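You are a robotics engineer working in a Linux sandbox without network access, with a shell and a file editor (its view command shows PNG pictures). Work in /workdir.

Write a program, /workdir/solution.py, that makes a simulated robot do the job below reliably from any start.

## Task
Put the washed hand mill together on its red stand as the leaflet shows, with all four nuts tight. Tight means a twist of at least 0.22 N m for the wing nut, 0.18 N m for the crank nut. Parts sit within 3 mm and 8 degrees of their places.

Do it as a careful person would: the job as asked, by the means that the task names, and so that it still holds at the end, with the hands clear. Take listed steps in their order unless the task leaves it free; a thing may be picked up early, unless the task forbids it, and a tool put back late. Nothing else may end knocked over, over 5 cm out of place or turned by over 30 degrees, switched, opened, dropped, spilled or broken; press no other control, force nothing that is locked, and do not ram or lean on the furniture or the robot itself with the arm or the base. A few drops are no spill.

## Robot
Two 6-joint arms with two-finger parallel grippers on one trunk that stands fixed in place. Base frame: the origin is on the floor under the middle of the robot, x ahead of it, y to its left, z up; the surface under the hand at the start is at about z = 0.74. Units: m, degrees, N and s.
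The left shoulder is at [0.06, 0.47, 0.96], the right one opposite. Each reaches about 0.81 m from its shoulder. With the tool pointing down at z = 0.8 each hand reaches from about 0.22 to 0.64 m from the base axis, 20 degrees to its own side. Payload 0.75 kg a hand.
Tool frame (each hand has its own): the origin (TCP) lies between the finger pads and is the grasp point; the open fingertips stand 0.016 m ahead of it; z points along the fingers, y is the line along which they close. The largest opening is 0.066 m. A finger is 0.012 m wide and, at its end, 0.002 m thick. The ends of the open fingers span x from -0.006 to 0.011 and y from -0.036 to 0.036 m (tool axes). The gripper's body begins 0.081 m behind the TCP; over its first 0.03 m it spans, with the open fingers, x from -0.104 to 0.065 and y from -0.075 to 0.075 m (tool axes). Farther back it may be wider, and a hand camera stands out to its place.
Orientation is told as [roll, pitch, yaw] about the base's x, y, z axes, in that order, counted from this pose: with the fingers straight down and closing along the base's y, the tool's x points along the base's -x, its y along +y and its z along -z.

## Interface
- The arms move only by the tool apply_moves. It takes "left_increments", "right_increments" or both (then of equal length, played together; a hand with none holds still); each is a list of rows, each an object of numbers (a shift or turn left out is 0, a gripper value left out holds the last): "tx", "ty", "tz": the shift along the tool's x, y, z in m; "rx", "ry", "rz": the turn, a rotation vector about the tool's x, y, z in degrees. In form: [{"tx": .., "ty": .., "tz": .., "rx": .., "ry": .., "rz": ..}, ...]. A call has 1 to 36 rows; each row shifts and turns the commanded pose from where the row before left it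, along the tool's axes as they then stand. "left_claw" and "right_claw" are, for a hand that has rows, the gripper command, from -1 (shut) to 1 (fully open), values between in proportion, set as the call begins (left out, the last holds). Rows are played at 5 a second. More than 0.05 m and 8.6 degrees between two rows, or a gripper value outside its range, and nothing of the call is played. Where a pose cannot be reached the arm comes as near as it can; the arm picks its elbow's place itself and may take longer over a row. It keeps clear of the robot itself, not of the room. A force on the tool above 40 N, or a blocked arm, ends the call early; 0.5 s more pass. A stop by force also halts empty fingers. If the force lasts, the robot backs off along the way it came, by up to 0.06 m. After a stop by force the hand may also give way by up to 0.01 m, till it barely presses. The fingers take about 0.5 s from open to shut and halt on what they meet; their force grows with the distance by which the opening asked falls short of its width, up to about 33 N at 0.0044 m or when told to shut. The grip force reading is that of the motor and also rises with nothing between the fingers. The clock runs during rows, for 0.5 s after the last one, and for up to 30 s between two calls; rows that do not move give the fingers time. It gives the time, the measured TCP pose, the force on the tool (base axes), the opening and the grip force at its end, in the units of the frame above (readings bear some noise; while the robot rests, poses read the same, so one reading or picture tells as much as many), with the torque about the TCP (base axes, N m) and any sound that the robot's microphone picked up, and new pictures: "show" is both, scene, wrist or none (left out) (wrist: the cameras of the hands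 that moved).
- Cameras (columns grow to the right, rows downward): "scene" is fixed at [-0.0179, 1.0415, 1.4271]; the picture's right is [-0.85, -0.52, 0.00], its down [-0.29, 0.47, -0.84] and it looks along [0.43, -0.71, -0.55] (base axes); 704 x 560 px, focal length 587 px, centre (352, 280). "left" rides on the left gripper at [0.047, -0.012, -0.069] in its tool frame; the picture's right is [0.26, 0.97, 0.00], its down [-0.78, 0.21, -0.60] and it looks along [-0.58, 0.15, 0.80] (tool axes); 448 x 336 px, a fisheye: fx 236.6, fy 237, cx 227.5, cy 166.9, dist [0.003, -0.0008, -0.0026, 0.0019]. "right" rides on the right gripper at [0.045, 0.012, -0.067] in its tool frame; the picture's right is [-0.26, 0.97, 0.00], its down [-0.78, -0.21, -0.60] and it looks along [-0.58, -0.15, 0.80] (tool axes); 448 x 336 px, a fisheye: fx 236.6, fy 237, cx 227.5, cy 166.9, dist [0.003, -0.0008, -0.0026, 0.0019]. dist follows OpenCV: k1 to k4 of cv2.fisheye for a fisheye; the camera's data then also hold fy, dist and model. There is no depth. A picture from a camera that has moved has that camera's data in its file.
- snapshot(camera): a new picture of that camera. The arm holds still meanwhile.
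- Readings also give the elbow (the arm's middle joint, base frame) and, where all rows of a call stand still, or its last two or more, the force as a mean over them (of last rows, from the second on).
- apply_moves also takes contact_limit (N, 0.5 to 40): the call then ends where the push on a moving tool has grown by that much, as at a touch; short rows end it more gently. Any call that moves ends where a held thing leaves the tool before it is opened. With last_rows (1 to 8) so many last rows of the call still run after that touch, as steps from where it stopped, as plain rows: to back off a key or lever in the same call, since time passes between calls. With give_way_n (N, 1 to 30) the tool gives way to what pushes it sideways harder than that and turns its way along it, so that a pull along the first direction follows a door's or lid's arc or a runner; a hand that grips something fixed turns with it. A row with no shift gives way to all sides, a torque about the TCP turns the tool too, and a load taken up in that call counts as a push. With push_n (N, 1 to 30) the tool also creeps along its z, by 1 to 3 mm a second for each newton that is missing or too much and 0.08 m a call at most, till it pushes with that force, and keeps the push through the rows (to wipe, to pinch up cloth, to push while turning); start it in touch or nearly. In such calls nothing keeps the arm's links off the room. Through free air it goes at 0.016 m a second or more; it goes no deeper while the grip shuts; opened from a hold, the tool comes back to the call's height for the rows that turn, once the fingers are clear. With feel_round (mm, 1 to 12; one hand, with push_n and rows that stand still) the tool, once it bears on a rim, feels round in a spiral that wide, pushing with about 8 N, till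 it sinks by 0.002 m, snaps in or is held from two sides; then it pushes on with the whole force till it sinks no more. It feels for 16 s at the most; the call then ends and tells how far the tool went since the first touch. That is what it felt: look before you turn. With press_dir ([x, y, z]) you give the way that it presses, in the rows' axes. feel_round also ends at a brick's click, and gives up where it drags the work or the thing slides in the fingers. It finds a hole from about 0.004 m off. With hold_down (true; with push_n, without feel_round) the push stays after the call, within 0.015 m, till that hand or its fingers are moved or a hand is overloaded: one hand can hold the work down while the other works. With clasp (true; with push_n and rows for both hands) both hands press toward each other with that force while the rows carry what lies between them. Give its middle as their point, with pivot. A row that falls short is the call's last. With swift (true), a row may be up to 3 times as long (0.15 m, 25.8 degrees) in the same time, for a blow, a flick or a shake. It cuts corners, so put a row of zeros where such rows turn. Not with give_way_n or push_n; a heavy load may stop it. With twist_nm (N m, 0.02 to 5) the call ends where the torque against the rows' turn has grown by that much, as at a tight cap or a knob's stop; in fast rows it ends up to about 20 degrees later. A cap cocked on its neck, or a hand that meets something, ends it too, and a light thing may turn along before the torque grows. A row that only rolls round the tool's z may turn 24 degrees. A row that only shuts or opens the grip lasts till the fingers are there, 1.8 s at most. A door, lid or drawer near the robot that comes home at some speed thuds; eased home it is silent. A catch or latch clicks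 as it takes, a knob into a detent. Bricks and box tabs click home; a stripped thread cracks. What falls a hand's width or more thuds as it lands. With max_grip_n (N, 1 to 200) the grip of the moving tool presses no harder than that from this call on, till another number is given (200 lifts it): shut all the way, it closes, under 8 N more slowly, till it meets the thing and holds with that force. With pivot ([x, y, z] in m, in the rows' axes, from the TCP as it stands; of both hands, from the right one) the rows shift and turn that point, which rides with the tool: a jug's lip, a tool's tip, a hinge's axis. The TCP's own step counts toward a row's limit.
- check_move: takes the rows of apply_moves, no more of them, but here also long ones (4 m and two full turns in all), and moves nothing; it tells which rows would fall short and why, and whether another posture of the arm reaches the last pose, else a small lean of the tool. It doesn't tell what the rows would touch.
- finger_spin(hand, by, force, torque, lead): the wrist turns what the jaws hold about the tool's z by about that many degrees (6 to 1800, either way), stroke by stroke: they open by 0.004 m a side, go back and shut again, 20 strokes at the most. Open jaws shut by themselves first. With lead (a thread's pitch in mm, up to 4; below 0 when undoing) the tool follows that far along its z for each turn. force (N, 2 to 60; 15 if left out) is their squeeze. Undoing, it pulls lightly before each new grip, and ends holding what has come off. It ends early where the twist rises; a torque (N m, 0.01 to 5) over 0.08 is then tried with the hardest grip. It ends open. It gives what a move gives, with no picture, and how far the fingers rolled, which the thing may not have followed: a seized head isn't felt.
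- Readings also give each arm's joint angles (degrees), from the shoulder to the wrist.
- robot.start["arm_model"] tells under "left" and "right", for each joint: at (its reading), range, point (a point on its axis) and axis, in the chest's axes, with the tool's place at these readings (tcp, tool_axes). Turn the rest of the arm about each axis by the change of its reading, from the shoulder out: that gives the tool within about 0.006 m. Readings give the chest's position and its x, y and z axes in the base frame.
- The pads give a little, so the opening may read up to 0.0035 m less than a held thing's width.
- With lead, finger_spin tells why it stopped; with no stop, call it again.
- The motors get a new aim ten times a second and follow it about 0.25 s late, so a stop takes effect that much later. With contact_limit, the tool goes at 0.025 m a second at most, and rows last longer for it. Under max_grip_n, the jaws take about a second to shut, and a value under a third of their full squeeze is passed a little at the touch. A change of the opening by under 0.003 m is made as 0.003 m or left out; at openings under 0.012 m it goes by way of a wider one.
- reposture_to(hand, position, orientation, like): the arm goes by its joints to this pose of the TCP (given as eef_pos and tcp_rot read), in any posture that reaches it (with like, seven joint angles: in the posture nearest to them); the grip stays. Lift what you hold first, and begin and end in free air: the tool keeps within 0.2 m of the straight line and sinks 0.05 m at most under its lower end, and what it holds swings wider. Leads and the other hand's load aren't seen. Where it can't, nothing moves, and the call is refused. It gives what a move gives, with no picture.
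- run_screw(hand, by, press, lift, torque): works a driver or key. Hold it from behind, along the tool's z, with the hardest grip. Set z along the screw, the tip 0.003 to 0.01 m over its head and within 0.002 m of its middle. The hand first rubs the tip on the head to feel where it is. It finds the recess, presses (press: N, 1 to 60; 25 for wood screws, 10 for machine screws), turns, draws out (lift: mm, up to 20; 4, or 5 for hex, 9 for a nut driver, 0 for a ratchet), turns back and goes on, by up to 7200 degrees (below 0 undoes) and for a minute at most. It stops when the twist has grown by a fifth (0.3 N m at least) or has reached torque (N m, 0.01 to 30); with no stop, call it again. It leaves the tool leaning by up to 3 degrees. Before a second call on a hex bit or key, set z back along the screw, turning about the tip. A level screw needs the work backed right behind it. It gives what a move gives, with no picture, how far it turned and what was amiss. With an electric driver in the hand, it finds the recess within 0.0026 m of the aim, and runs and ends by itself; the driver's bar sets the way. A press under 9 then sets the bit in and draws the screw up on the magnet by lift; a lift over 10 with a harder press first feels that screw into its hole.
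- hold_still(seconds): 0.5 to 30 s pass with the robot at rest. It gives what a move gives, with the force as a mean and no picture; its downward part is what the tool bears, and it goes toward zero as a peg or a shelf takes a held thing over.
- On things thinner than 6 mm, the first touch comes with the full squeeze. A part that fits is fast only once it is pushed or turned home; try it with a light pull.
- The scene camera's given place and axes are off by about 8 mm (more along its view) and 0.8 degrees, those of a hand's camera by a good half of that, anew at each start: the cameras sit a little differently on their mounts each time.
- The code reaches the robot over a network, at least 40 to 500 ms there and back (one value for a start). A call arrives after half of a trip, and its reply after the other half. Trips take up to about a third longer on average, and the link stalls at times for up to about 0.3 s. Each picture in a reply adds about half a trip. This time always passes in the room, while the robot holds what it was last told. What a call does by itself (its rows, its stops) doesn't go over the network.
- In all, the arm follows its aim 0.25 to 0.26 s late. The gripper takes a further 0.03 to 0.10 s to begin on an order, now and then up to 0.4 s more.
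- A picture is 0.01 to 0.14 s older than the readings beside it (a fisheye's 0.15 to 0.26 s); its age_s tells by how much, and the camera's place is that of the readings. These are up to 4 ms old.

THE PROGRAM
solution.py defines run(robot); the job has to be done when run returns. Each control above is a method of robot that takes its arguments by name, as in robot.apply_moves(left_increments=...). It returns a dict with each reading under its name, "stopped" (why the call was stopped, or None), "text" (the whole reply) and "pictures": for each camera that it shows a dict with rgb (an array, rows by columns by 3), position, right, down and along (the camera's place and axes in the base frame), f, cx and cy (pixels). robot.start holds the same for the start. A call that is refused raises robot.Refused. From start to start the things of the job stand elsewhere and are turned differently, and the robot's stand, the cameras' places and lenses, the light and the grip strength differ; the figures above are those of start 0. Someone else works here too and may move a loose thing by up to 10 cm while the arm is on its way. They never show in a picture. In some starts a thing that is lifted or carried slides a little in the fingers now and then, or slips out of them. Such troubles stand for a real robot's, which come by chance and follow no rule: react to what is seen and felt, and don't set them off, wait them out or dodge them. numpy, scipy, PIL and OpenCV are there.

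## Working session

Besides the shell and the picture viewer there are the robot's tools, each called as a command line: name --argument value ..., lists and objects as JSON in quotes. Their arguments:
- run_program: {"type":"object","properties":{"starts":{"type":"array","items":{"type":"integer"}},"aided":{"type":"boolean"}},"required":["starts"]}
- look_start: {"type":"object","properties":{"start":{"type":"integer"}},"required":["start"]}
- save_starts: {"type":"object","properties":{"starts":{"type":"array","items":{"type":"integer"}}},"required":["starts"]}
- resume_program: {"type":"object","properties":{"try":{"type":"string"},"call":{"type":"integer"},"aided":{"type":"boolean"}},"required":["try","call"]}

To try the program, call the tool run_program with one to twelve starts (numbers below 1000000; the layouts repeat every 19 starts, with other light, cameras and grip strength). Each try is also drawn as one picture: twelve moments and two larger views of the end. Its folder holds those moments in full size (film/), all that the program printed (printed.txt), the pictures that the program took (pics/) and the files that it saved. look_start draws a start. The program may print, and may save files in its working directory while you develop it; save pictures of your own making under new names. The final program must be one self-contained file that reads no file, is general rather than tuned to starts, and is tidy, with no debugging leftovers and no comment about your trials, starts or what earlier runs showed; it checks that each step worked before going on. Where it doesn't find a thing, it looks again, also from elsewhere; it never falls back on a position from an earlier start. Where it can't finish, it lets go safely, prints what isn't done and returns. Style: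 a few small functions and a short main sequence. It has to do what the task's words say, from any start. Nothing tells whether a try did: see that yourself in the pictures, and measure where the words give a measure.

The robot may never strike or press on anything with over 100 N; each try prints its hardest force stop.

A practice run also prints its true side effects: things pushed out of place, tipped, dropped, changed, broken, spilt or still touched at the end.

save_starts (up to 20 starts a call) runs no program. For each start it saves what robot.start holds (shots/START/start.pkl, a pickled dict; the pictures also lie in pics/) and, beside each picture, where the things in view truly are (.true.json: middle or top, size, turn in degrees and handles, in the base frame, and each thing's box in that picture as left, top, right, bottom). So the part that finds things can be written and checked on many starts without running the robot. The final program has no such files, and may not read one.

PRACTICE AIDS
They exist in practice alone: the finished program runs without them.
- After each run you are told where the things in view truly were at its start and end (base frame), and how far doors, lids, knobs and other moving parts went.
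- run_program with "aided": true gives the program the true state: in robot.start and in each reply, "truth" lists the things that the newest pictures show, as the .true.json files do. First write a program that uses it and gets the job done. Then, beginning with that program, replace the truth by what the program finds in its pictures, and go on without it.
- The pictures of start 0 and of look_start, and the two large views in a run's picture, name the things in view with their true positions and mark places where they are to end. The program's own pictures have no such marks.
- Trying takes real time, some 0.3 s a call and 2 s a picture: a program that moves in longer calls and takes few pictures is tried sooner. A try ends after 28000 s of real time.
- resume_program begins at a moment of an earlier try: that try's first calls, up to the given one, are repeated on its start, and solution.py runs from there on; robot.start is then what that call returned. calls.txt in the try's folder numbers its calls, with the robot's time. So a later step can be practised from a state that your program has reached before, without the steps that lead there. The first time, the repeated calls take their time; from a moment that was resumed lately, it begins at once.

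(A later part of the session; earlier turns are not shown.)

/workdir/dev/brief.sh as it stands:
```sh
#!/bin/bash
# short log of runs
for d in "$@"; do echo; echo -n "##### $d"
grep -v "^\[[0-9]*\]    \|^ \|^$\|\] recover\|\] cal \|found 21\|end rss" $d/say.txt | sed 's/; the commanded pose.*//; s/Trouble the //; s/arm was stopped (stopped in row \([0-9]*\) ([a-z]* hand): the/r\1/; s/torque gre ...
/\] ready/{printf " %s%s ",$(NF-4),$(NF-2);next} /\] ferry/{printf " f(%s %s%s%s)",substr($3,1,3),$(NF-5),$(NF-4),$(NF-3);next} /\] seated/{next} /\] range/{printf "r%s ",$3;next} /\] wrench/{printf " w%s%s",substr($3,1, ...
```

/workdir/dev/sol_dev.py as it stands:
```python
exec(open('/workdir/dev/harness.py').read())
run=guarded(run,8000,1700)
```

```bash
cd /workdir && (timeout 400 python3 dev/mock.py 1 2>&1 | tail -3 | rev | cut -c1-120 | rev); cp solution.py tmp/solution_036.py; cp dev/sol_dev.py solution.py
```

```text
bash: rev: command not found
bash: rev: command not found
```

```bash
cd /workdir && timeout 400 python3 dev/mock.py 1 > tmp/mockA.txt 2>&1; tail -c 250 tmp/mockA.txt; cat solution.py
```

```text
0 r150 wl2 | buf | win f(win L6.8 g1) L0.5 t0/0 d0 r155 wl2 | hop L0.8 t22/22 d0 | cra f(cra R0.9 g0) L0.0 t0/0 d0 | cra L0.0 t0/0 d0 r310 wl0 wl0 wl0 The mill is put together and its four nuts are tight.
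    calls 850 pics 288 rows 7099 95s rss 172
exec(open('/workdir/dev/harness.py').read())
run=guarded(run,8000,1700)
```

run_program --starts '[229,233,235,236,242,243,244,245,247,250,260,275]' --aided true

```text
start 229: the program ran to its end; ended at 2707 s after 1032 calls; force stops 0; side effects: none; picture: runs/037_start229/film.png
truly, at the start (base frame, m): flanged bush middle [0.317, -0.114, 0.754], turned -69.0 degrees; mill shaft middle [0.54, 0.077, 0.825], turned -90.0 degrees; meal sweeper middle [0.637, 0.029, 0.751], turned 164.0 degrees; round grinding plate middle [0.308, 0.472, 0.749], turned -88.0 degrees; feed auger middle [0.492, -0.072, 0.76], turned -117.0 degrees; guard ring middle [0.324, 0.622, 0.76], turned 90.0 degrees; three-eared grinding plate middle [0.508, 0.518, 0.749], turned -50.0 degrees; brass spacer middle [0.296, 0.387, 0.753], turned 159.0 degrees; rubber buffer middle [0.283, 0.069, 0.744], turned 55.0 degrees; brass spacer middle [0.307, 0.205, 0.753], turned 47.0 degrees; rubber buffer middle [0.327, -0.212, 0.744], turned 140.0 degrees; brass spacer middle [0.399, 0.027, 0.753], turned 112.0 degrees; rubber buffer middle [0.4, 0.081, 0.744], turned -104.0 degrees; mill hopper middle [0.522, 0.746, 0.775], turned -103.0 degrees; mill crank middle [0.493, -0.241, 0.77], turned -13.0 degrees; wing nut middle [0.461, 0.112, 0.749], turned 53.0 degrees
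truly, at the end (base frame, m): mill shaft middle [0.449, 0.26, 0.855], turned -27.0 degrees; meal sweeper middle [0.438, 0.259, 0.804], turned -87.0 degrees; round grinding plate middle [0.449, 0.26, 0.825], turned 36.0 degrees; feed auger middle [0.45, 0.26, 0.854], turned -27.0 degrees; guard ring middle [0.452, 0.26, 0.804], turned -87.0 degrees; three-eared grinding plate middle [0.471, 0.26, 0.835], turned -90.0 degrees; brass spacer middle [0.532, 0.26, 0.813], turned 137.0 degrees; rubber buffer middle [0.532, 0.26, 0.837], turned 83.0 degrees; brass spacer middle [0.409, 0.331, 0.813], turned 106.0 degrees; rubber buffer middle [0.409, 0.188, 0.837], turned 179.0 degrees; brass spacer middle [0.409, 0.188, 0.813], turned 44.0 degrees; rubber buffer middle [0.409, 0.33, 0.837], turned -100.0 degrees; mill hopper middle [0.451, 0.26, 0.868], turned -163.0 degrees; mill crank middle [0.45, 0.215, 0.942], turned -89.0 degrees; wing nut middle [0.409, 0.331, 0.853], turned 18.0 degrees; wing nut middle [0.409, 0.189, 0.853], turned 133.0 degrees
Starting over, as the left arm was stopped (stopped in row 10 (left hand): the held thing left the tool; the commanded pose is now the measured one).
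Starting over, as the right arm was stopped (stopped in row 8 (right hand): the held thing left the tool; the commanded pose is now the measured one).
The mill is put together and its four nuts are tight.

start 233: the program ran to its end; ended at 2886 s after 1062 calls; force stops 0; side effects: none; picture: runs/037_start233/film.png
truly, at the start (base frame, m): flanged bush middle [0.53, 0.203, 0.762], turned -114.0 degrees; mill shaft middle [0.54, -0.023, 0.825], turned -90.0 degrees; meal sweeper middle [0.43, 0.015, 0.751], turned -144.0 degrees; round grinding plate middle [0.395, 0.412, 0.749], turned 89.0 degrees; feed auger middle [0.72, -0.252, 0.76], turned -70.0 degrees; guard ring middle [0.364, 0.554, 0.76], turned 17.0 degrees; three-eared grinding plate middle [0.59, 0.368, 0.749], turned -127.0 degrees; brass spacer middle [0.55, -0.222, 0.753], turned 42.0 degrees; rubber buffer middle [0.304, 0.016, 0.744], turned -43.0 degrees; brass spacer middle [0.334, -0.036, 0.753], turned -61.0 degrees; rubber buffer middle [0.433, -0.12, 0.744], turned 34.0 degrees; brass spacer middle [0.475, -0.158, 0.753], turned -112.0 degrees; rubber buffer middle [0.365, -0.159, 0.744], turned 70.0 degrees; mill hopper middle [0.586, 0.611, 0.775], turned 28.0 degrees; mill crank middle [0.464, -0.278, 0.77], turned 87.0 degrees; wing nut middle [0.296, 0.186, 0.749], turned -169.0 degrees
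truly, at the end (base frame, m): mill shaft middle [0.449, 0.16, 0.855], turned -144.0 degrees; round grinding plate middle [0.449, 0.16, 0.825], turned 39.0 degrees; feed auger middle [0.449, 0.16, 0.854], turned 36.0 degrees; guard ring middle [0.453, 0.16, 0.804], turned -89.0 degrees; three-eared grinding plate middle [0.441, 0.142, 0.835], turned 150.0 degrees; brass spacer middle [0.409, 0.09, 0.813], turned 63.0 degrees; rubber buffer middle [0.409, 0.089, 0.837], turned -47.0 degrees; rubber buffer middle [0.409, 0.232, 0.837], turned 130.0 degrees; brass spacer middle [0.408, 0.231, 0.813], turned -49.0 degrees; mill hopper middle [0.45, 0.16, 0.868], turned -30.0 degrees; mill crank middle [0.451, 0.116, 0.942], turned -88.0 degrees; wing nut middle [0.409, 0.231, 0.853], turned 20.0 degrees; wing nut middle [0.409, 0.089, 0.853], turned -39.0 degrees; crank nut middle [0.449, 0.16, 0.935], turned 42.0 degrees
Starting over, as the sweeper is not where it was.
The mill is put together and its four nuts are tight.

start 235: the program ran to its end; ended at 1996 s after 778 calls; force stops 0; side effects: none; picture: runs/037_start235/film.png
truly, at the start (base frame, m): flanged bush middle [0.412, -0.122, 0.763], turned 177.0 degrees; mill shaft middle [0.54, 0.177, 0.825], turned -90.0 degrees; meal sweeper middle [0.462, 0.006, 0.751], turned 147.0 degrees; round grinding plate middle [0.336, 0.522, 0.749], turned 72.0 degrees; feed auger middle [0.665, 0.271, 0.76], turned -176.0 degrees; guard ring middle [0.359, 0.815, 0.76], turned 163.0 degrees; three-eared grinding plate middle [0.591, 0.558, 0.749], turned 63.0 degrees; brass spacer middle [0.364, 0.231, 0.753], turned 14.0 degrees; rubber buffer middle [0.309, -0.019, 0.744], turned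 -73.0 degrees; brass spacer middle [0.337, 0.274, 0.753], turned 74.0 degrees; rubber buffer middle [0.284, -0.095, 0.744], turned -84.0 degrees; brass spacer middle [0.494, 0.176, 0.753], turned -168.0 degrees; rubber buffer middle [0.408, -0.123, 0.744], turned -60.0 degrees; mill hopper middle [0.574, 0.781, 0.775], turned -144.0 degrees; mill crank middle [0.608, -0.029, 0.77], turned -61.0 degrees; wing nut middle [0.325, 0.711, 0.749], turned 1.0 degrees
truly, at the end (base frame, m): mill shaft middle [0.451, 0.361, 0.855], turned -90.0 degrees; round grinding plate middle [0.451, 0.36, 0.825], turned 30.0 degrees; feed auger middle [0.451, 0.361, 0.854], turned -150.0 degrees; guard ring middle [0.453, 0.36, 0.804], turned -90.0 degrees; three-eared grinding plate middle [0.44, 0.377, 0.835], turned 30.0 degrees; brass spacer middle [0.532, 0.36, 0.813], turned 61.0 degrees; rubber buffer middle [0.408, 0.431, 0.837], turned -8.0 degrees; brass spacer middle [0.409, 0.431, 0.813], turned 20.0 degrees; rubber buffer middle [0.533, 0.361, 0.837], turned -98.0 degrees; brass spacer middle [0.409, 0.289, 0.813], turned -136.0 degrees; mill hopper middle [0.574, 0.781, 0.775], turned -144.0 degrees; mill crank middle [0.608, -0.029, 0.77], turned -61.0 degrees; wing nut middle [0.409, 0.431, 0.853], turned 15.0 degrees; wing nut middle [0.676, 0.335, 0.749], turned 81.0 degrees; wing nut middle [0.532, 0.36, 0.853], turned -107.0 degrees; crank nut middle [0.587, -0.151, 0.749], turned 26.0 degrees
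Starting over, as the left arm was stopped (stopped in row 10 (left hand): the held thing left the tool; the commanded pose is now the measured one).
Starting over, as the wing nut cannot be taken as it lies.
Starting over, as the wing nut cannot be taken as it lies.
Starting over, as the wing nut cannot be taken as it lies.
Starting over, as the wing nut cannot be taken as it lies.
Starting over, as the wing nut cannot be taken as it lies.
Starting over, as the wing nut cannot be taken as it lies.
Starting over, as the wing nut cannot be taken as it lies.
Starting over, as the wing nut cannot be taken as it lies.
Starting over, as the wing nut cannot be taken as it lies.
Stopped, as the wing nut could not be put in its place. Not in place: wing nut, hopper, crank, crank nut

start 236: the program ran to its end; ended at 2686 s after 1117 calls; force stops 0; side effects: none; picture: runs/037_start236/film.png
truly, at the start (base frame, m): flanged bush middle [0.614, -0.217, 0.754], turned 89.0 degrees; mill shaft middle [0.54, -0.023, 0.825], turned -90.0 degrees; meal sweeper middle [0.625, 0.122, 0.751], turned -127.0 degrees; round grinding plate middle [0.354, 0.386, 0.749], turned 68.0 degrees; feed auger middle [0.399, -0.074, 0.76], turned -96.0 degrees; guard ring middle [0.417, 0.622, 0.76], turned 171.0 degrees; three-eared grinding plate middle [0.562, 0.371, 0.749], turned -74.0 degrees; brass spacer middle [0.297, 0.187, 0.753], turned -42.0 degrees; rubber buffer middle [0.326, -0.136, 0.744], turned 147.0 degrees; brass spacer middle [0.289, -0.036, 0.753], turned -71.0 degrees; rubber buffer middle [0.505, -0.295, 0.744], turned 137.0 degrees; brass spacer middle [0.292, 0.005, 0.753], turned -86.0 degrees; rubber buffer middle [0.274, 0.073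, 0.744], turned -39.0 degrees; mill hopper middle [0.588, 0.57, 0.775], turned 16.0 degrees; mill crank middle [0.642, -0.034, 0.77], turned 114.0 degrees; wing nut middle [0.277, 0.125, 0.749], turned 176.0 degrees
truly, at the end (base frame, m): mill shaft middle [0.451, 0.16, 0.855], turned -86.0 degrees; meal sweeper middle [0.439, 0.159, 0.804], turned -84.0 degrees; round grinding plate middle [0.451, 0.161, 0.825], turned -141.0 degrees; feed auger middle [0.451, 0.161, 0.854], turned -25.0 degrees; guard ring middle [0.453, 0.16, 0.804], turned -88.0 degrees; three-eared grinding plate middle [0.47, 0.16, 0.835], turned -90.0 degrees; brass spacer middle [0.532, 0.159, 0.813], turned 9.0 degrees; rubber buffer middle [0.532, 0.16, 0.837], turned 117.0 degrees; brass spacer middle [0.409, 0.231, 0.813], turned -86.0 degrees; rubber buffer middle [0.41, 0.23, 0.837], turned 178.0 degrees; brass spacer middle [0.409, 0.089, 0.813], turned -140.0 degrees; rubber buffer middle [0.409, 0.089, 0.837], turned -19.0 degrees; mill hopper middle [0.45, 0.161, 0.868], turned -22.0 degrees; mill crank middle [0.452, 0.116, 0.942], turned -88.0 degrees; wing nut middle [0.409, 0.231, 0.853], turned 21.0 degrees; wing nut middle [0.409, 0.089, 0.853], turned -37.0 degrees
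Starting over, as the spacer is not where it was.
The mill is put together and its four nuts are tight.

start 242: the program ran to its end; ended at 2633 s after 1084 calls; force stops 0; side effects: none; picture: runs/037_start242/film.png
truly, at the start (base frame, m): flanged bush middle [0.612, -0.146, 0.754], turned -160.0 degrees; mill shaft middle [0.54, -0.023, 0.825], turned -90.0 degrees; meal sweeper middle [0.626, 0.095, 0.751], turned 10.0 degrees; round grinding plate middle [0.335, 0.346, 0.749], turned -51.0 degrees; feed auger middle [0.283, -0.092, 0.76], turned 27.0 degrees; guard ring middle [0.357, 0.538, 0.76], turned 169.0 degrees; three-eared grinding plate middle [0.586, 0.345, 0.749], turned 107.0 degrees; brass spacer middle [0.618, -0.016, 0.753], turned -177.0 degrees; rubber buffer middle [0.402, -0.069, 0.744], turned -71.0 degrees; brass spacer middle [0.352, -0.146, 0.753], turned -149.0 degrees; rubber buffer middle [0.275, 0.033, 0.744], turned -1.0 degrees; brass spacer middle [0.345, -0.032, 0.753], turned -55.0 degrees; rubber buffer middle [0.61, -0.213, 0.744], turned -136.0 degrees; mill hopper middle [0.56, 0.662, 0.775], turned -132.0 degrees; mill crank middle [0.471, -0.006, 0.77], turned 65.0 degrees; wing nut middle [0.275, 0.122, 0.749], turned -6.0 degrees
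truly, at the end (base frame, m): mill shaft middle [0.45, 0.16, 0.855], turned 34.0 degrees; meal sweeper middle [0.438, 0.158, 0.804], turned -85.0 degrees; round grinding plate middle [0.45, 0.159, 0.825], turned 158.0 degrees; feed auger middle [0.45, 0.159, 0.854], turned -145.0 degrees; guard ring middle [0.452, 0.16, 0.804], turned -89.0 degrees; three-eared grinding plate middle [0.441, 0.177, 0.835], turned 30.0 degrees; brass spacer middle [0.409, 0.231, 0.813], turned -107.0 degrees; rubber buffer middle [0.409, 0.23, 0.837], turned 43.0 degrees; brass spacer middle [0.409, 0.088, 0.813], turned -65.0 degrees; rubber buffer middle [0.409, 0.088, 0.837], turned -106.0 degrees; mill hopper middle [0.451, 0.159, 0.868], turned 154.0 degrees; mill crank middle [0.45, 0.115, 0.942], turned -89.0 degrees; wing nut middle [0.409, 0.231, 0.853], turned 20.0 degrees; wing nut middle [0.532, 0.16, 0.853], turned 85.0 degrees; wing nut middle [0.409, 0.089, 0.853], turned 143.0 degrees; crank nut middle [0.45, 0.16, 0.935], turned 37.0 degrees
The mill is put together and its four nuts are tight.

start 243: the program ran to its end; ended at 2452 s after 1042 calls; force stops 0; side effects: none; picture: runs/037_start243/film.png
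truly, at the start (base frame, m): flanged bush middle [0.353, -0.024, 0.754], turned 90.0 degrees; mill shaft middle [0.59, 0.027, 0.825], turned -90.0 degrees; meal sweeper middle [0.449, 0.042, 0.751], turned 16.0 degrees; round grinding plate middle [0.365, 0.509, 0.749], turned 113.0 degrees; feed auger middle [0.351, -0.165, 0.76], turned 172.0 degrees; guard ring middle [0.506, 0.675, 0.76], turned 174.0 degrees; three-eared grinding plate middle [0.617, 0.465, 0.749], turned -6.0 degrees; brass spacer middle [0.481, -0.123, 0.753], turned -9.0 degrees; rubber buffer middle [0.524, -0.101, 0.744], turned 122.0 degrees; brass spacer middle [0.705, 0.184, 0.753], turned 155.0 degrees; rubber buffer middle [0.492, -0.315, 0.744], turned -127.0 degrees; brass spacer middle [0.355, 0.254, 0.753], turned 31.0 degrees; rubber buffer middle [0.397, -0.035, 0.744], turned -93.0 degrees; mill hopper middle [0.698, 0.65, 0.775], turned 132.0 degrees; mill crank middle [0.708, -0.117, 0.77], turned 105.0 degrees; wing nut middle [0.479, 0.409, 0.749], turned -143.0 degrees
truly, at the end (base frame, m): mill shaft middle [0.5, 0.21, 0.855], turned 34.0 degrees; round grinding plate middle [0.5, 0.21, 0.825], turned -145.0 degrees; feed auger middle [0.5, 0.21, 0.854], turned -27.0 degrees; guard ring middle [0.503, 0.21, 0.804], turned -90.0 degrees; three-eared grinding plate middle [0.491, 0.228, 0.835], turned 30.0 degrees; brass spacer middle [0.459, 0.138, 0.813], turned -12.0 degrees; brass spacer middle [0.459, 0.282, 0.813], turned 73.0 degrees; rubber buffer middle [0.459, 0.281, 0.837], turned -57.0 degrees; brass spacer middle [0.582, 0.21, 0.813], turned 37.0 degrees; rubber buffer middle [0.581, 0.21, 0.837], turned -77.0 degrees; mill hopper middle [0.501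, 0.209, 0.868], turned 42.0 degrees; mill crank middle [0.502, 0.166, 0.942], turned -87.0 degrees; wing nut middle [0.459, 0.281, 0.853], turned 18.0 degrees; wing nut middle [0.582, 0.21, 0.853], turned 150.0 degrees; crank nut middle [0.5, 0.21, 0.935], turned -86.0 degrees
The mill is put together and its four nuts are tight.

start 244: the program ran to its end; ended at 3106 s after 1163 calls; force stops 0; side effects: none; picture: runs/037_start244/film.png
truly, at the start (base frame, m): flanged bush middle [0.335, -0.313, 0.754], turned 12.0 degrees; mill shaft middle [0.54, -0.023, 0.825], turned -90.0 degrees; meal sweeper middle [0.653, -0.22, 0.751], turned -174.0 degrees; round grinding plate middle [0.294, 0.335, 0.749], turned -87.0 degrees; feed auger middle [0.366, -0.036, 0.76], turned 42.0 degrees; guard ring middle [0.368, 0.517, 0.76], turned -170.0 degrees; three-eared grinding plate middle [0.59, 0.386, 0.749], turned -26.0 degrees; brass spacer middle [0.622, 0.201, 0.753], turned -67.0 degrees; rubber buffer middle [0.612, 0.151, 0.744], turned 129.0 degrees; brass spacer middle [0.461, -0.11, 0.753], turned -138.0 degrees; rubber buffer middle [0.483, 0.037, 0.744], turned 56.0 degrees; brass spacer middle [0.451, -0.049, 0.753], turned 53.0 degrees; rubber buffer middle [0.529, -0.188, 0.744], turned 155.0 degrees; mill hopper middle [0.573, 0.63, 0.775], turned 15.0 degrees; mill crank middle [0.27, -0.16, 0.77], turned -87.0 degrees; wing nut middle [0.347, 0.117, 0.749], turned 41.0 degrees
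truly, at the end (base frame, m): mill shaft middle [0.45, 0.16, 0.855], turned 89.0 degrees; meal sweeper middle [0.457, 0.169, 0.804], turned 144.0 degrees; round grinding plate middle [0.45, 0.16, 0.825], turned -89.0 degrees; feed auger middle [0.45, 0.16, 0.854], turned -31.0 degrees; guard ring middle [0.452, 0.16, 0.804], turned -91.0 degrees; three-eared grinding plate middle [0.44, 0.177, 0.835], turned 30.0 degrees; brass spacer middle [0.409, 0.231, 0.813], turned 170.0 degrees; rubber buffer middle [0.409, 0.231, 0.837], turned 63.0 degrees; brass spacer middle [0.409, 0.088, 0.813], turned 117.0 degrees; rubber buffer middle [0.41, 0.089, 0.837], turned 161.0 degrees; mill hopper middle [0.451, 0.159, 0.868], turned -31.0 degrees; mill crank middle [0.45, 0.116, 0.942], turned -90.0 degrees; wing nut middle [0.409, 0.231, 0.853], turned -159.0 degrees; wing nut middle [0.409, 0.089, 0.853], turned 127.0 degrees; crank nut middle [0.45, 0.16, 0.935], turned -73.0 degrees
Starting over, as the sweeper is not where it was.
Starting over, as the left arm was stopped (stopped in row 10 (left hand): the held thing left the tool; the commanded pose is now the measured one).
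Starting over, as the left arm was stopped (stopped in row 10 (left hand): the held thing left the tool; the commanded pose is now the measured one).
The mill is put together and its four nuts are tight.

start 245: the program ran to its end; ended at 2494 s after 1035 calls; force stops 0; side effects: none; picture: runs/037_start245/film.png
truly, at the start (base frame, m): flanged bush middle [0.298, -0.086, 0.754], turned -123.0 degrees; mill shaft middle [0.59, 0.027, 0.825], turned -90.0 degrees; meal sweeper middle [0.52, 0.012, 0.751], turned -92.0 degrees; round grinding plate middle [0.375, 0.404, 0.749], turned -107.0 degrees; feed auger middle [0.656, 0.169, 0.76], turned -48.0 degrees; guard ring middle [0.402, 0.614, 0.76], turned -125.0 degrees; three-eared grinding plate middle [0.601, 0.425, 0.749], turned -171.0 degrees; brass spacer middle [0.327, 0.122, 0.753], turned -60.0 degrees; rubber buffer middle [0.348, -0.184, 0.744], turned -54.0 degrees; brass spacer middle [0.411, 0.31, 0.753], turned 6.0 degrees; rubber buffer middle [0.385, -0.096, 0.744], turned 135.0 degrees; brass spacer middle [0.371, 0.143, 0.753], turned -179.0 degrees; rubber buffer middle [0.381, -0.028, 0.744], turned -133.0 degrees; mill hopper middle [0.608, 0.622, 0.775], turned -177.0 degrees; mill crank middle [0.701, -0.178, 0.77], turned 0.0 degrees; wing nut middle [0.637, 0.258, 0.749], turned -36.0 degrees
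truly, at the end (base frame, m): mill shaft middle [0.499, 0.21, 0.855], turned -25.0 degrees; round grinding plate middle [0.499, 0.209, 0.825], turned -22.0 degrees; feed auger middle [0.499, 0.209, 0.854], turned -85.0 degrees; guard ring middle [0.503, 0.209, 0.804], turned -90.0 degrees; three-eared grinding plate middle [0.491, 0.192, 0.835], turned 150.0 degrees; brass spacer middle [0.458, 0.139, 0.813], turned -125.0 degrees; rubber buffer middle [0.458, 0.139, 0.837], turned -57.0 degrees; brass spacer middle [0.458, 0.281, 0.813], turned -26.0 degrees; rubber buffer middle [0.581, 0.21, 0.837], turned 103.0 degrees; brass spacer middle [0.581, 0.21, 0.813], turned -165.0 degrees; rubber buffer middle [0.459, 0.281, 0.837], turned -102.0 degrees; mill hopper middle [0.501, 0.209, 0.868], turned 154.0 degrees; mill crank middle [0.498, 0.165, 0.942], turned -91.0 degrees; wing nut middle [0.459, 0.281, 0.853], turned -154.0 degrees; wing nut middle [0.582, 0.21, 0.853], turned -21.0 degrees; wing nut middle [0.459, 0.139, 0.853], turned 126.0 degrees
The mill is put together and its four nuts are tight.

start 247: the program ran to its end; ended at 2571 s after 1052 calls; force stops 0; side effects: none; picture: runs/037_start247/film.png
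truly, at the start (base frame, m): flanged bush middle [0.313, -0.075, 0.754], turned -81.0 degrees; mill shaft middle [0.59, 0.077, 0.825], turned -90.0 degrees; meal sweeper middle [0.415, -0.16, 0.751], turned 9.0 degrees; round grinding plate middle [0.388, 0.375, 0.749], turned 65.0 degrees; feed auger middle [0.398, 0.078, 0.76], turned -66.0 degrees; guard ring middle [0.409, 0.538, 0.76], turned 42.0 degrees; three-eared grinding plate middle [0.588, 0.525, 0.749], turned 0.0 degrees; brass spacer middle [0.509, 0.406, 0.753], turned -47.0 degrees; rubber buffer middle [0.574, -0.127, 0.744], turned -158.0 degrees; brass spacer middle [0.393, -0.083, 0.753], turned -90.0 degrees; rubber buffer middle [0.53, -0.007, 0.744], turned -175.0 degrees; brass spacer middle [0.38, -0.243, 0.753], turned -43.0 degrees; rubber buffer middle [0.374, 0.008, 0.744], turned 26.0 degrees; mill hopper middle [0.645, 0.721, 0.775], turned -168.0 degrees; mill crank middle [0.681, -0.118, 0.77], turned -20.0 degrees; wing nut middle [0.525, 0.084, 0.749], turned -155.0 degrees
truly, at the end (base frame, m): mill shaft middle [0.5, 0.26, 0.855], turned 92.0 degrees; meal sweeper middle [0.505, 0.27, 0.804], turned 154.0 degrees; round grinding plate middle [0.5, 0.26, 0.825], turned -24.0 degrees; feed auger middle [0.5, 0.26, 0.854], turned 152.0 degrees; guard ring middle [0.502, 0.26, 0.804], turned -91.0 degrees; three-eared grinding plate middle [0.491, 0.277, 0.835], turned 30.0 degrees; brass spacer middle [0.46, 0.189, 0.813], turned -144.0 degrees; rubber buffer middle [0.459, 0.189, 0.837], turned -136.0 degrees; brass spacer middle [0.459, 0.331, 0.813], turned -85.0 degrees; rubber buffer middle [0.582, 0.26, 0.837], turned 138.0 degrees; brass spacer middle [0.582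, 0.26, 0.813], turned -88.0 degrees; rubber buffer middle [0.459, 0.331, 0.837], turned 67.0 degrees; mill hopper middle [0.5, 0.26, 0.868], turned 123.0 degrees; mill crank middle [0.5, 0.216, 0.942], turned -90.0 degrees; wing nut middle [0.459, 0.189, 0.853], turned 144.0 degrees; wing nut middle [0.459, 0.331, 0.853], turned 23.0 degrees
Starting over, as the left arm was stopped (stopped in row 11 (left hand): the held thing left the tool; the commanded pose is now the measured one).
Starting over, as the left arm was stopped (stopped in row 10 (left hand): the held thing left the tool; the commanded pose is now the measured one).
The mill is put together and its four nuts are tight.

start 250: the program ran to its end; ended at 2453 s after 962 calls; force stops 0; side effects: none; picture: runs/037_start250/film.png
truly, at the start (base frame, m): flanged bush middle [0.286, -0.011, 0.754], turned 163.0 degrees; mill shaft middle [0.54, 0.177, 0.825], turned -90.0 degrees; meal sweeper middle [0.597, 0.252, 0.751], turned -175.0 degrees; round grinding plate middle [0.348, 0.624, 0.749], turned 66.0 degrees; feed auger middle [0.6, 0.376, 0.76], turned 155.0 degrees; guard ring middle [0.386, 0.816, 0.76], turned 146.0 degrees; three-eared grinding plate middle [0.539, 0.627, 0.749], turned -16.0 degrees; brass spacer middle [0.288, 0.164, 0.753], turned 20.0 degrees; rubber buffer middle [0.49, 0.028, 0.744], turned -73.0 degrees; brass spacer middle [0.354, -0.029, 0.753], turned 120.0 degrees; rubber buffer middle [0.306, 0.03, 0.744], turned -72.0 degrees; brass spacer middle [0.471, 0.21, 0.753], turned -161.0 degrees; rubber buffer middle [0.609, -0.071, 0.744], turned -106.0 degrees; mill hopper middle [0.549, 0.823, 0.775], turned -178.0 degrees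; mill crank middle [0.511, -0.1, 0.77], turned -163.0 degrees; wing nut middle [0.291, 0.429, 0.749], turned 115.0 degrees
truly, at the end (base frame, m): mill shaft middle [0.45, 0.361, 0.855], turned -28.0 degrees; round grinding plate middle [0.45, 0.361, 0.825], turned 97.0 degrees; feed auger middle [0.45, 0.361, 0.854], turned -86.0 degrees; guard ring middle [0.451, 0.36, 0.804], turned -89.0 degrees; three-eared grinding plate middle [0.47, 0.36, 0.835], turned -90.0 degrees; rubber buffer middle [0.408, 0.431, 0.837], turned -28.0 degrees; rubber buffer middle [0.408, 0.289, 0.837], turned -41.0 degrees; mill hopper middle [0.45, 0.36, 0.868], turned 136.0 degrees; mill crank middle [0.45, 0.317, 0.942], turned -90.0 degrees; wing nut middle [0.532, 0.36, 0.853], turned 93.0 degrees; wing nut middle [0.409, 0.289, 0.853], turned 132.0 degrees; wing nut middle [0.409, 0.431, 0.853], turned -170.0 degrees; crank nut middle [0.45, 0.361, 0.935], turned -119.0 degrees; cracked cup middle [0.46, -0.83, 0.747], turned -90.0 degrees; cracked cup middle [0.4, -0.89, 0.747], turned -90.0 degrees
The mill is put together and its four nuts are tight.

start 260: the program ran to its end; ended at 2763 s after 1095 calls; force stops 0; side effects: none; picture: runs/037_start260/film.png
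truly, at the start (base frame, m): flanged bush middle [0.317, -0.246, 0.754], turned 2.0 degrees; mill shaft middle [0.54, -0.023, 0.825], turned -90.0 degrees; meal sweeper middle [0.402, -0.082, 0.751], turned 171.0 degrees; round grinding plate middle [0.352, 0.392, 0.749], turned -76.0 degrees; feed auger middle [0.607, -0.082, 0.76], turned 41.0 degrees; guard ring middle [0.464, 0.606, 0.76], turned 86.0 degrees; three-eared grinding plate middle [0.546, 0.367, 0.749], turned 142.0 degrees; brass spacer middle [0.274, -0.075, 0.753], turned -65.0 degrees; rubber buffer middle [0.422, -0.27, 0.744], turned -117.0 degrees; brass spacer middle [0.387, -0.323, 0.753], turned 120.0 degrees; rubber buffer middle [0.59, -0.153, 0.744], turned -91.0 degrees; brass spacer middle [0.27, 0.091, 0.753], turned -42.0 degrees; rubber buffer middle [0.476, -0.303, 0.744], turned -4.0 degrees; mill hopper middle [0.644, 0.595, 0.775], turned 112.0 degrees; mill crank middle [0.611, 0.024, 0.77], turned -83.0 degrees; wing nut middle [0.334, 0.104, 0.749], turned 70.0 degrees
truly, at the end (base frame, m): mill shaft middle [0.45, 0.16, 0.855], turned -145.0 degrees; meal sweeper middle [0.444, 0.17, 0.804], turned -144.0 degrees; round grinding plate middle [0.45, 0.16, 0.825], turned -140.0 degrees; feed auger middle [0.451, 0.16, 0.854], turned 35.0 degrees; guard ring middle [0.452, 0.161, 0.804], turned -91.0 degrees; three-eared grinding plate middle [0.47, 0.16, 0.835], turned -90.0 degrees; brass spacer middle [0.409, 0.232, 0.813], turned -60.0 degrees; rubber buffer middle [0.408, 0.231, 0.837], turned -67.0 degrees; brass spacer middle [0.409, 0.089, 0.813], turned -150.0 degrees; rubber buffer middle [0.409, 0.09, 0.837], turned -62.0 degrees; brass spacer middle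 [0.532, 0.16, 0.813], turned -3.0 degrees; rubber buffer middle [0.532, 0.161, 0.837], turned 37.0 degrees; mill hopper middle [0.45, 0.16, 0.868], turned 48.0 degrees; mill crank middle [0.451, 0.116, 0.942], turned -89.0 degrees; wing nut middle [0.409, 0.231, 0.853], turned -168.0 degrees; wing nut middle [0.532, 0.16, 0.853], turned -83.0 degrees
Starting over, as the left arm was stopped (stopped in row 7 (left hand): the held thing left the tool; the commanded pose is now the measured one).
Starting over, as the left arm was stopped (stopped in row 20 (left hand): the held thing left the tool; the commanded pose is now the measured one).
Starting over, as the left arm was stopped (stopped in row 27 (left hand): the held thing left the tool; the commanded pose is now the measured one).
Starting over, as the left arm was stopped (stopped in row 12 (left hand): the held thing left the tool; the commanded pose is now the measured one).
The mill is put together and its four nuts are tight.

start 275: the program ran to its end; ended at 2486 s after 1042 calls; force stops 0; side effects: none; picture: runs/037_start275/film.png
truly, at the start (base frame, m): flanged bush middle [0.329, -0.406, 0.754], turned -171.0 degrees; mill shaft middle [0.54, -0.223, 0.825], turned -90.0 degrees; meal sweeper middle [0.587, -0.078, 0.751], turned -122.0 degrees; round grinding plate middle [0.304, 0.036, 0.749], turned 61.0 degrees; feed auger middle [0.402, -0.299, 0.76], turned 30.0 degrees; guard ring middle [0.37, 0.436, 0.76], turned -156.0 degrees; three-eared grinding plate middle [0.562, 0.219, 0.749], turned -160.0 degrees; brass spacer middle [0.478, -0.28, 0.753], turned 28.0 degrees; rubber buffer middle [0.389, -0.225, 0.744], turned 89.0 degrees; brass spacer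 middle [0.379, -0.378, 0.753], turned 37.0 degrees; rubber buffer middle [0.272, -0.405, 0.744], turned 158.0 degrees; brass spacer middle [0.349, -0.55, 0.753], turned 11.0 degrees; rubber buffer middle [0.636, -0.232, 0.744], turned 158.0 degrees; mill hopper middle [0.551, 0.447, 0.775], turned -127.0 degrees; mill crank middle [0.477, -0.415, 0.77], turned 154.0 degrees; wing nut middle [0.412, 0.07, 0.749], turned 74.0 degrees
truly, at the end (base frame, m): mill shaft middle [0.45, -0.04, 0.856], turned 92.0 degrees; round grinding plate middle [0.45, -0.04, 0.825], turned -25.0 degrees; feed auger middle [0.45, -0.039, 0.854], turned -28.0 degrees; guard ring middle [0.452, -0.039, 0.804], turned -89.0 degrees; three-eared grinding plate middle [0.47, -0.04, 0.835], turned -90.0 degrees; brass spacer middle [0.409, -0.111, 0.813], turned 26.0 degrees; rubber buffer middle [0.408, 0.031, 0.837], turned -103.0 degrees; rubber buffer middle [0.409, -0.111, 0.837], turned 178.0 degrees; mill hopper middle [0.45, -0.04, 0.868], turned -143.0 degrees; mill crank middle [0.451, -0.084, 0.942], turned -89.0 degrees; wing nut middle [0.409, -0.111, 0.853], turned 139.0 degrees; wing nut middle [0.409, 0.031, 0.853], turned 35.0 degrees; wing nut middle [0.532, -0.04, 0.853], turned -103.0 degrees; crank nut middle [0.45, -0.04, 0.935], turned 171.0 degrees
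Starting over, as the right arm was stopped (stopped in row 10 (right hand): the held thing left the tool; the commanded pose is now the measured one).
Starting over, as the auger sticks on its way down.
The mill is put together and its four nuts are tight.
```

```bash
cd /workdir; bash dev/brief.sh runs/037_start235 | cut -c1-170 | head -60
```

```text
##### runs/037_start235
    [39] found 19 of 21  |[39]bus L2.9t32/32 pppr70 ppr70 ppr5  |[104]sha L0.1t8/8 p |[125]swe L2.8t32/32 pp |[155]rou L1.9t32/32 pp |[185]aug L1.0t24/24 pp |[215]gua L1.
    [251] !! call left r10 held thing left the tool 
    [257] search spacer [0.5 0.2 0.8] 
    [265] found spacer (471,216,13 l1)  L0.0t1/0 p |[285]spa L0.0t0/0 p |[305]spa L0.2t8/8 p |[327]ear L1.2t16/16 p |[350]buf L0.8t16/16 ppr75  |[383]buf L0.3t0/0 p |[406
    [406] search buffer None 
    [448] found buffer (414,-124,4 l1)  L3.2t33/32 p |[469]buf |[471]win f(win L4.6g1t25/52) L0.6t0/0 r155 p
    [509] HEIGHT 8.2 wing nut [0.4 8.2] sup 0.64 true-est [-214.2 352.8 -111.3] tilt 90 z 9  wl2 n110.5 n109.5 n109.1 n108.5 n108.0 n107.3 n106.7 n106.0 n105.6 n104.9 n10
    [621] HEIGHT 6.6 wing nut [0.2 6.6] sup 0.64 true-est [-7.6 1.5 1.5] tilt 0 z 120  wl2 n110.7 n110.2 n109.4 n109.0 n108.3 n107.7 n107.2 n106.5 n105.8 n105.3 n104.7 n1
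    [690] !! call left r1 held thing left the tool  |[695]buf |[697]win
    [697] search wing nut None 
    [738] found wing nut (681,333,9 l89) 
    [740] !! make_ready wing nut cannot be taken as it lies 
    [744] !! make_ready wing nut cannot be taken as it lies 
    [748] !! make_ready wing nut cannot be taken as it lies 
    [752] !! make_ready wing nut cannot be taken as it lies 
    [756] !! make_ready wing nut cannot be taken as it lies 
    [760] !! make_ready wing nut cannot be taken as it lies 
    [764] !! make_ready wing nut cannot be taken as it lies 
    [768] !! make_ready wing nut cannot be taken as it lies 
    [772] !! make_ready wing nut cannot be taken as it lies 
    [774] !! install wing nut could not be put in its place 
    [774] PRINT Stopped, as the wing nut could not be put in its place. Not in place: wing nut, hopper, crank, cra 
    [774] Traceback (most recent call last): 
    <run_path>.Trouble: the wing nut could not be put in its place 
```

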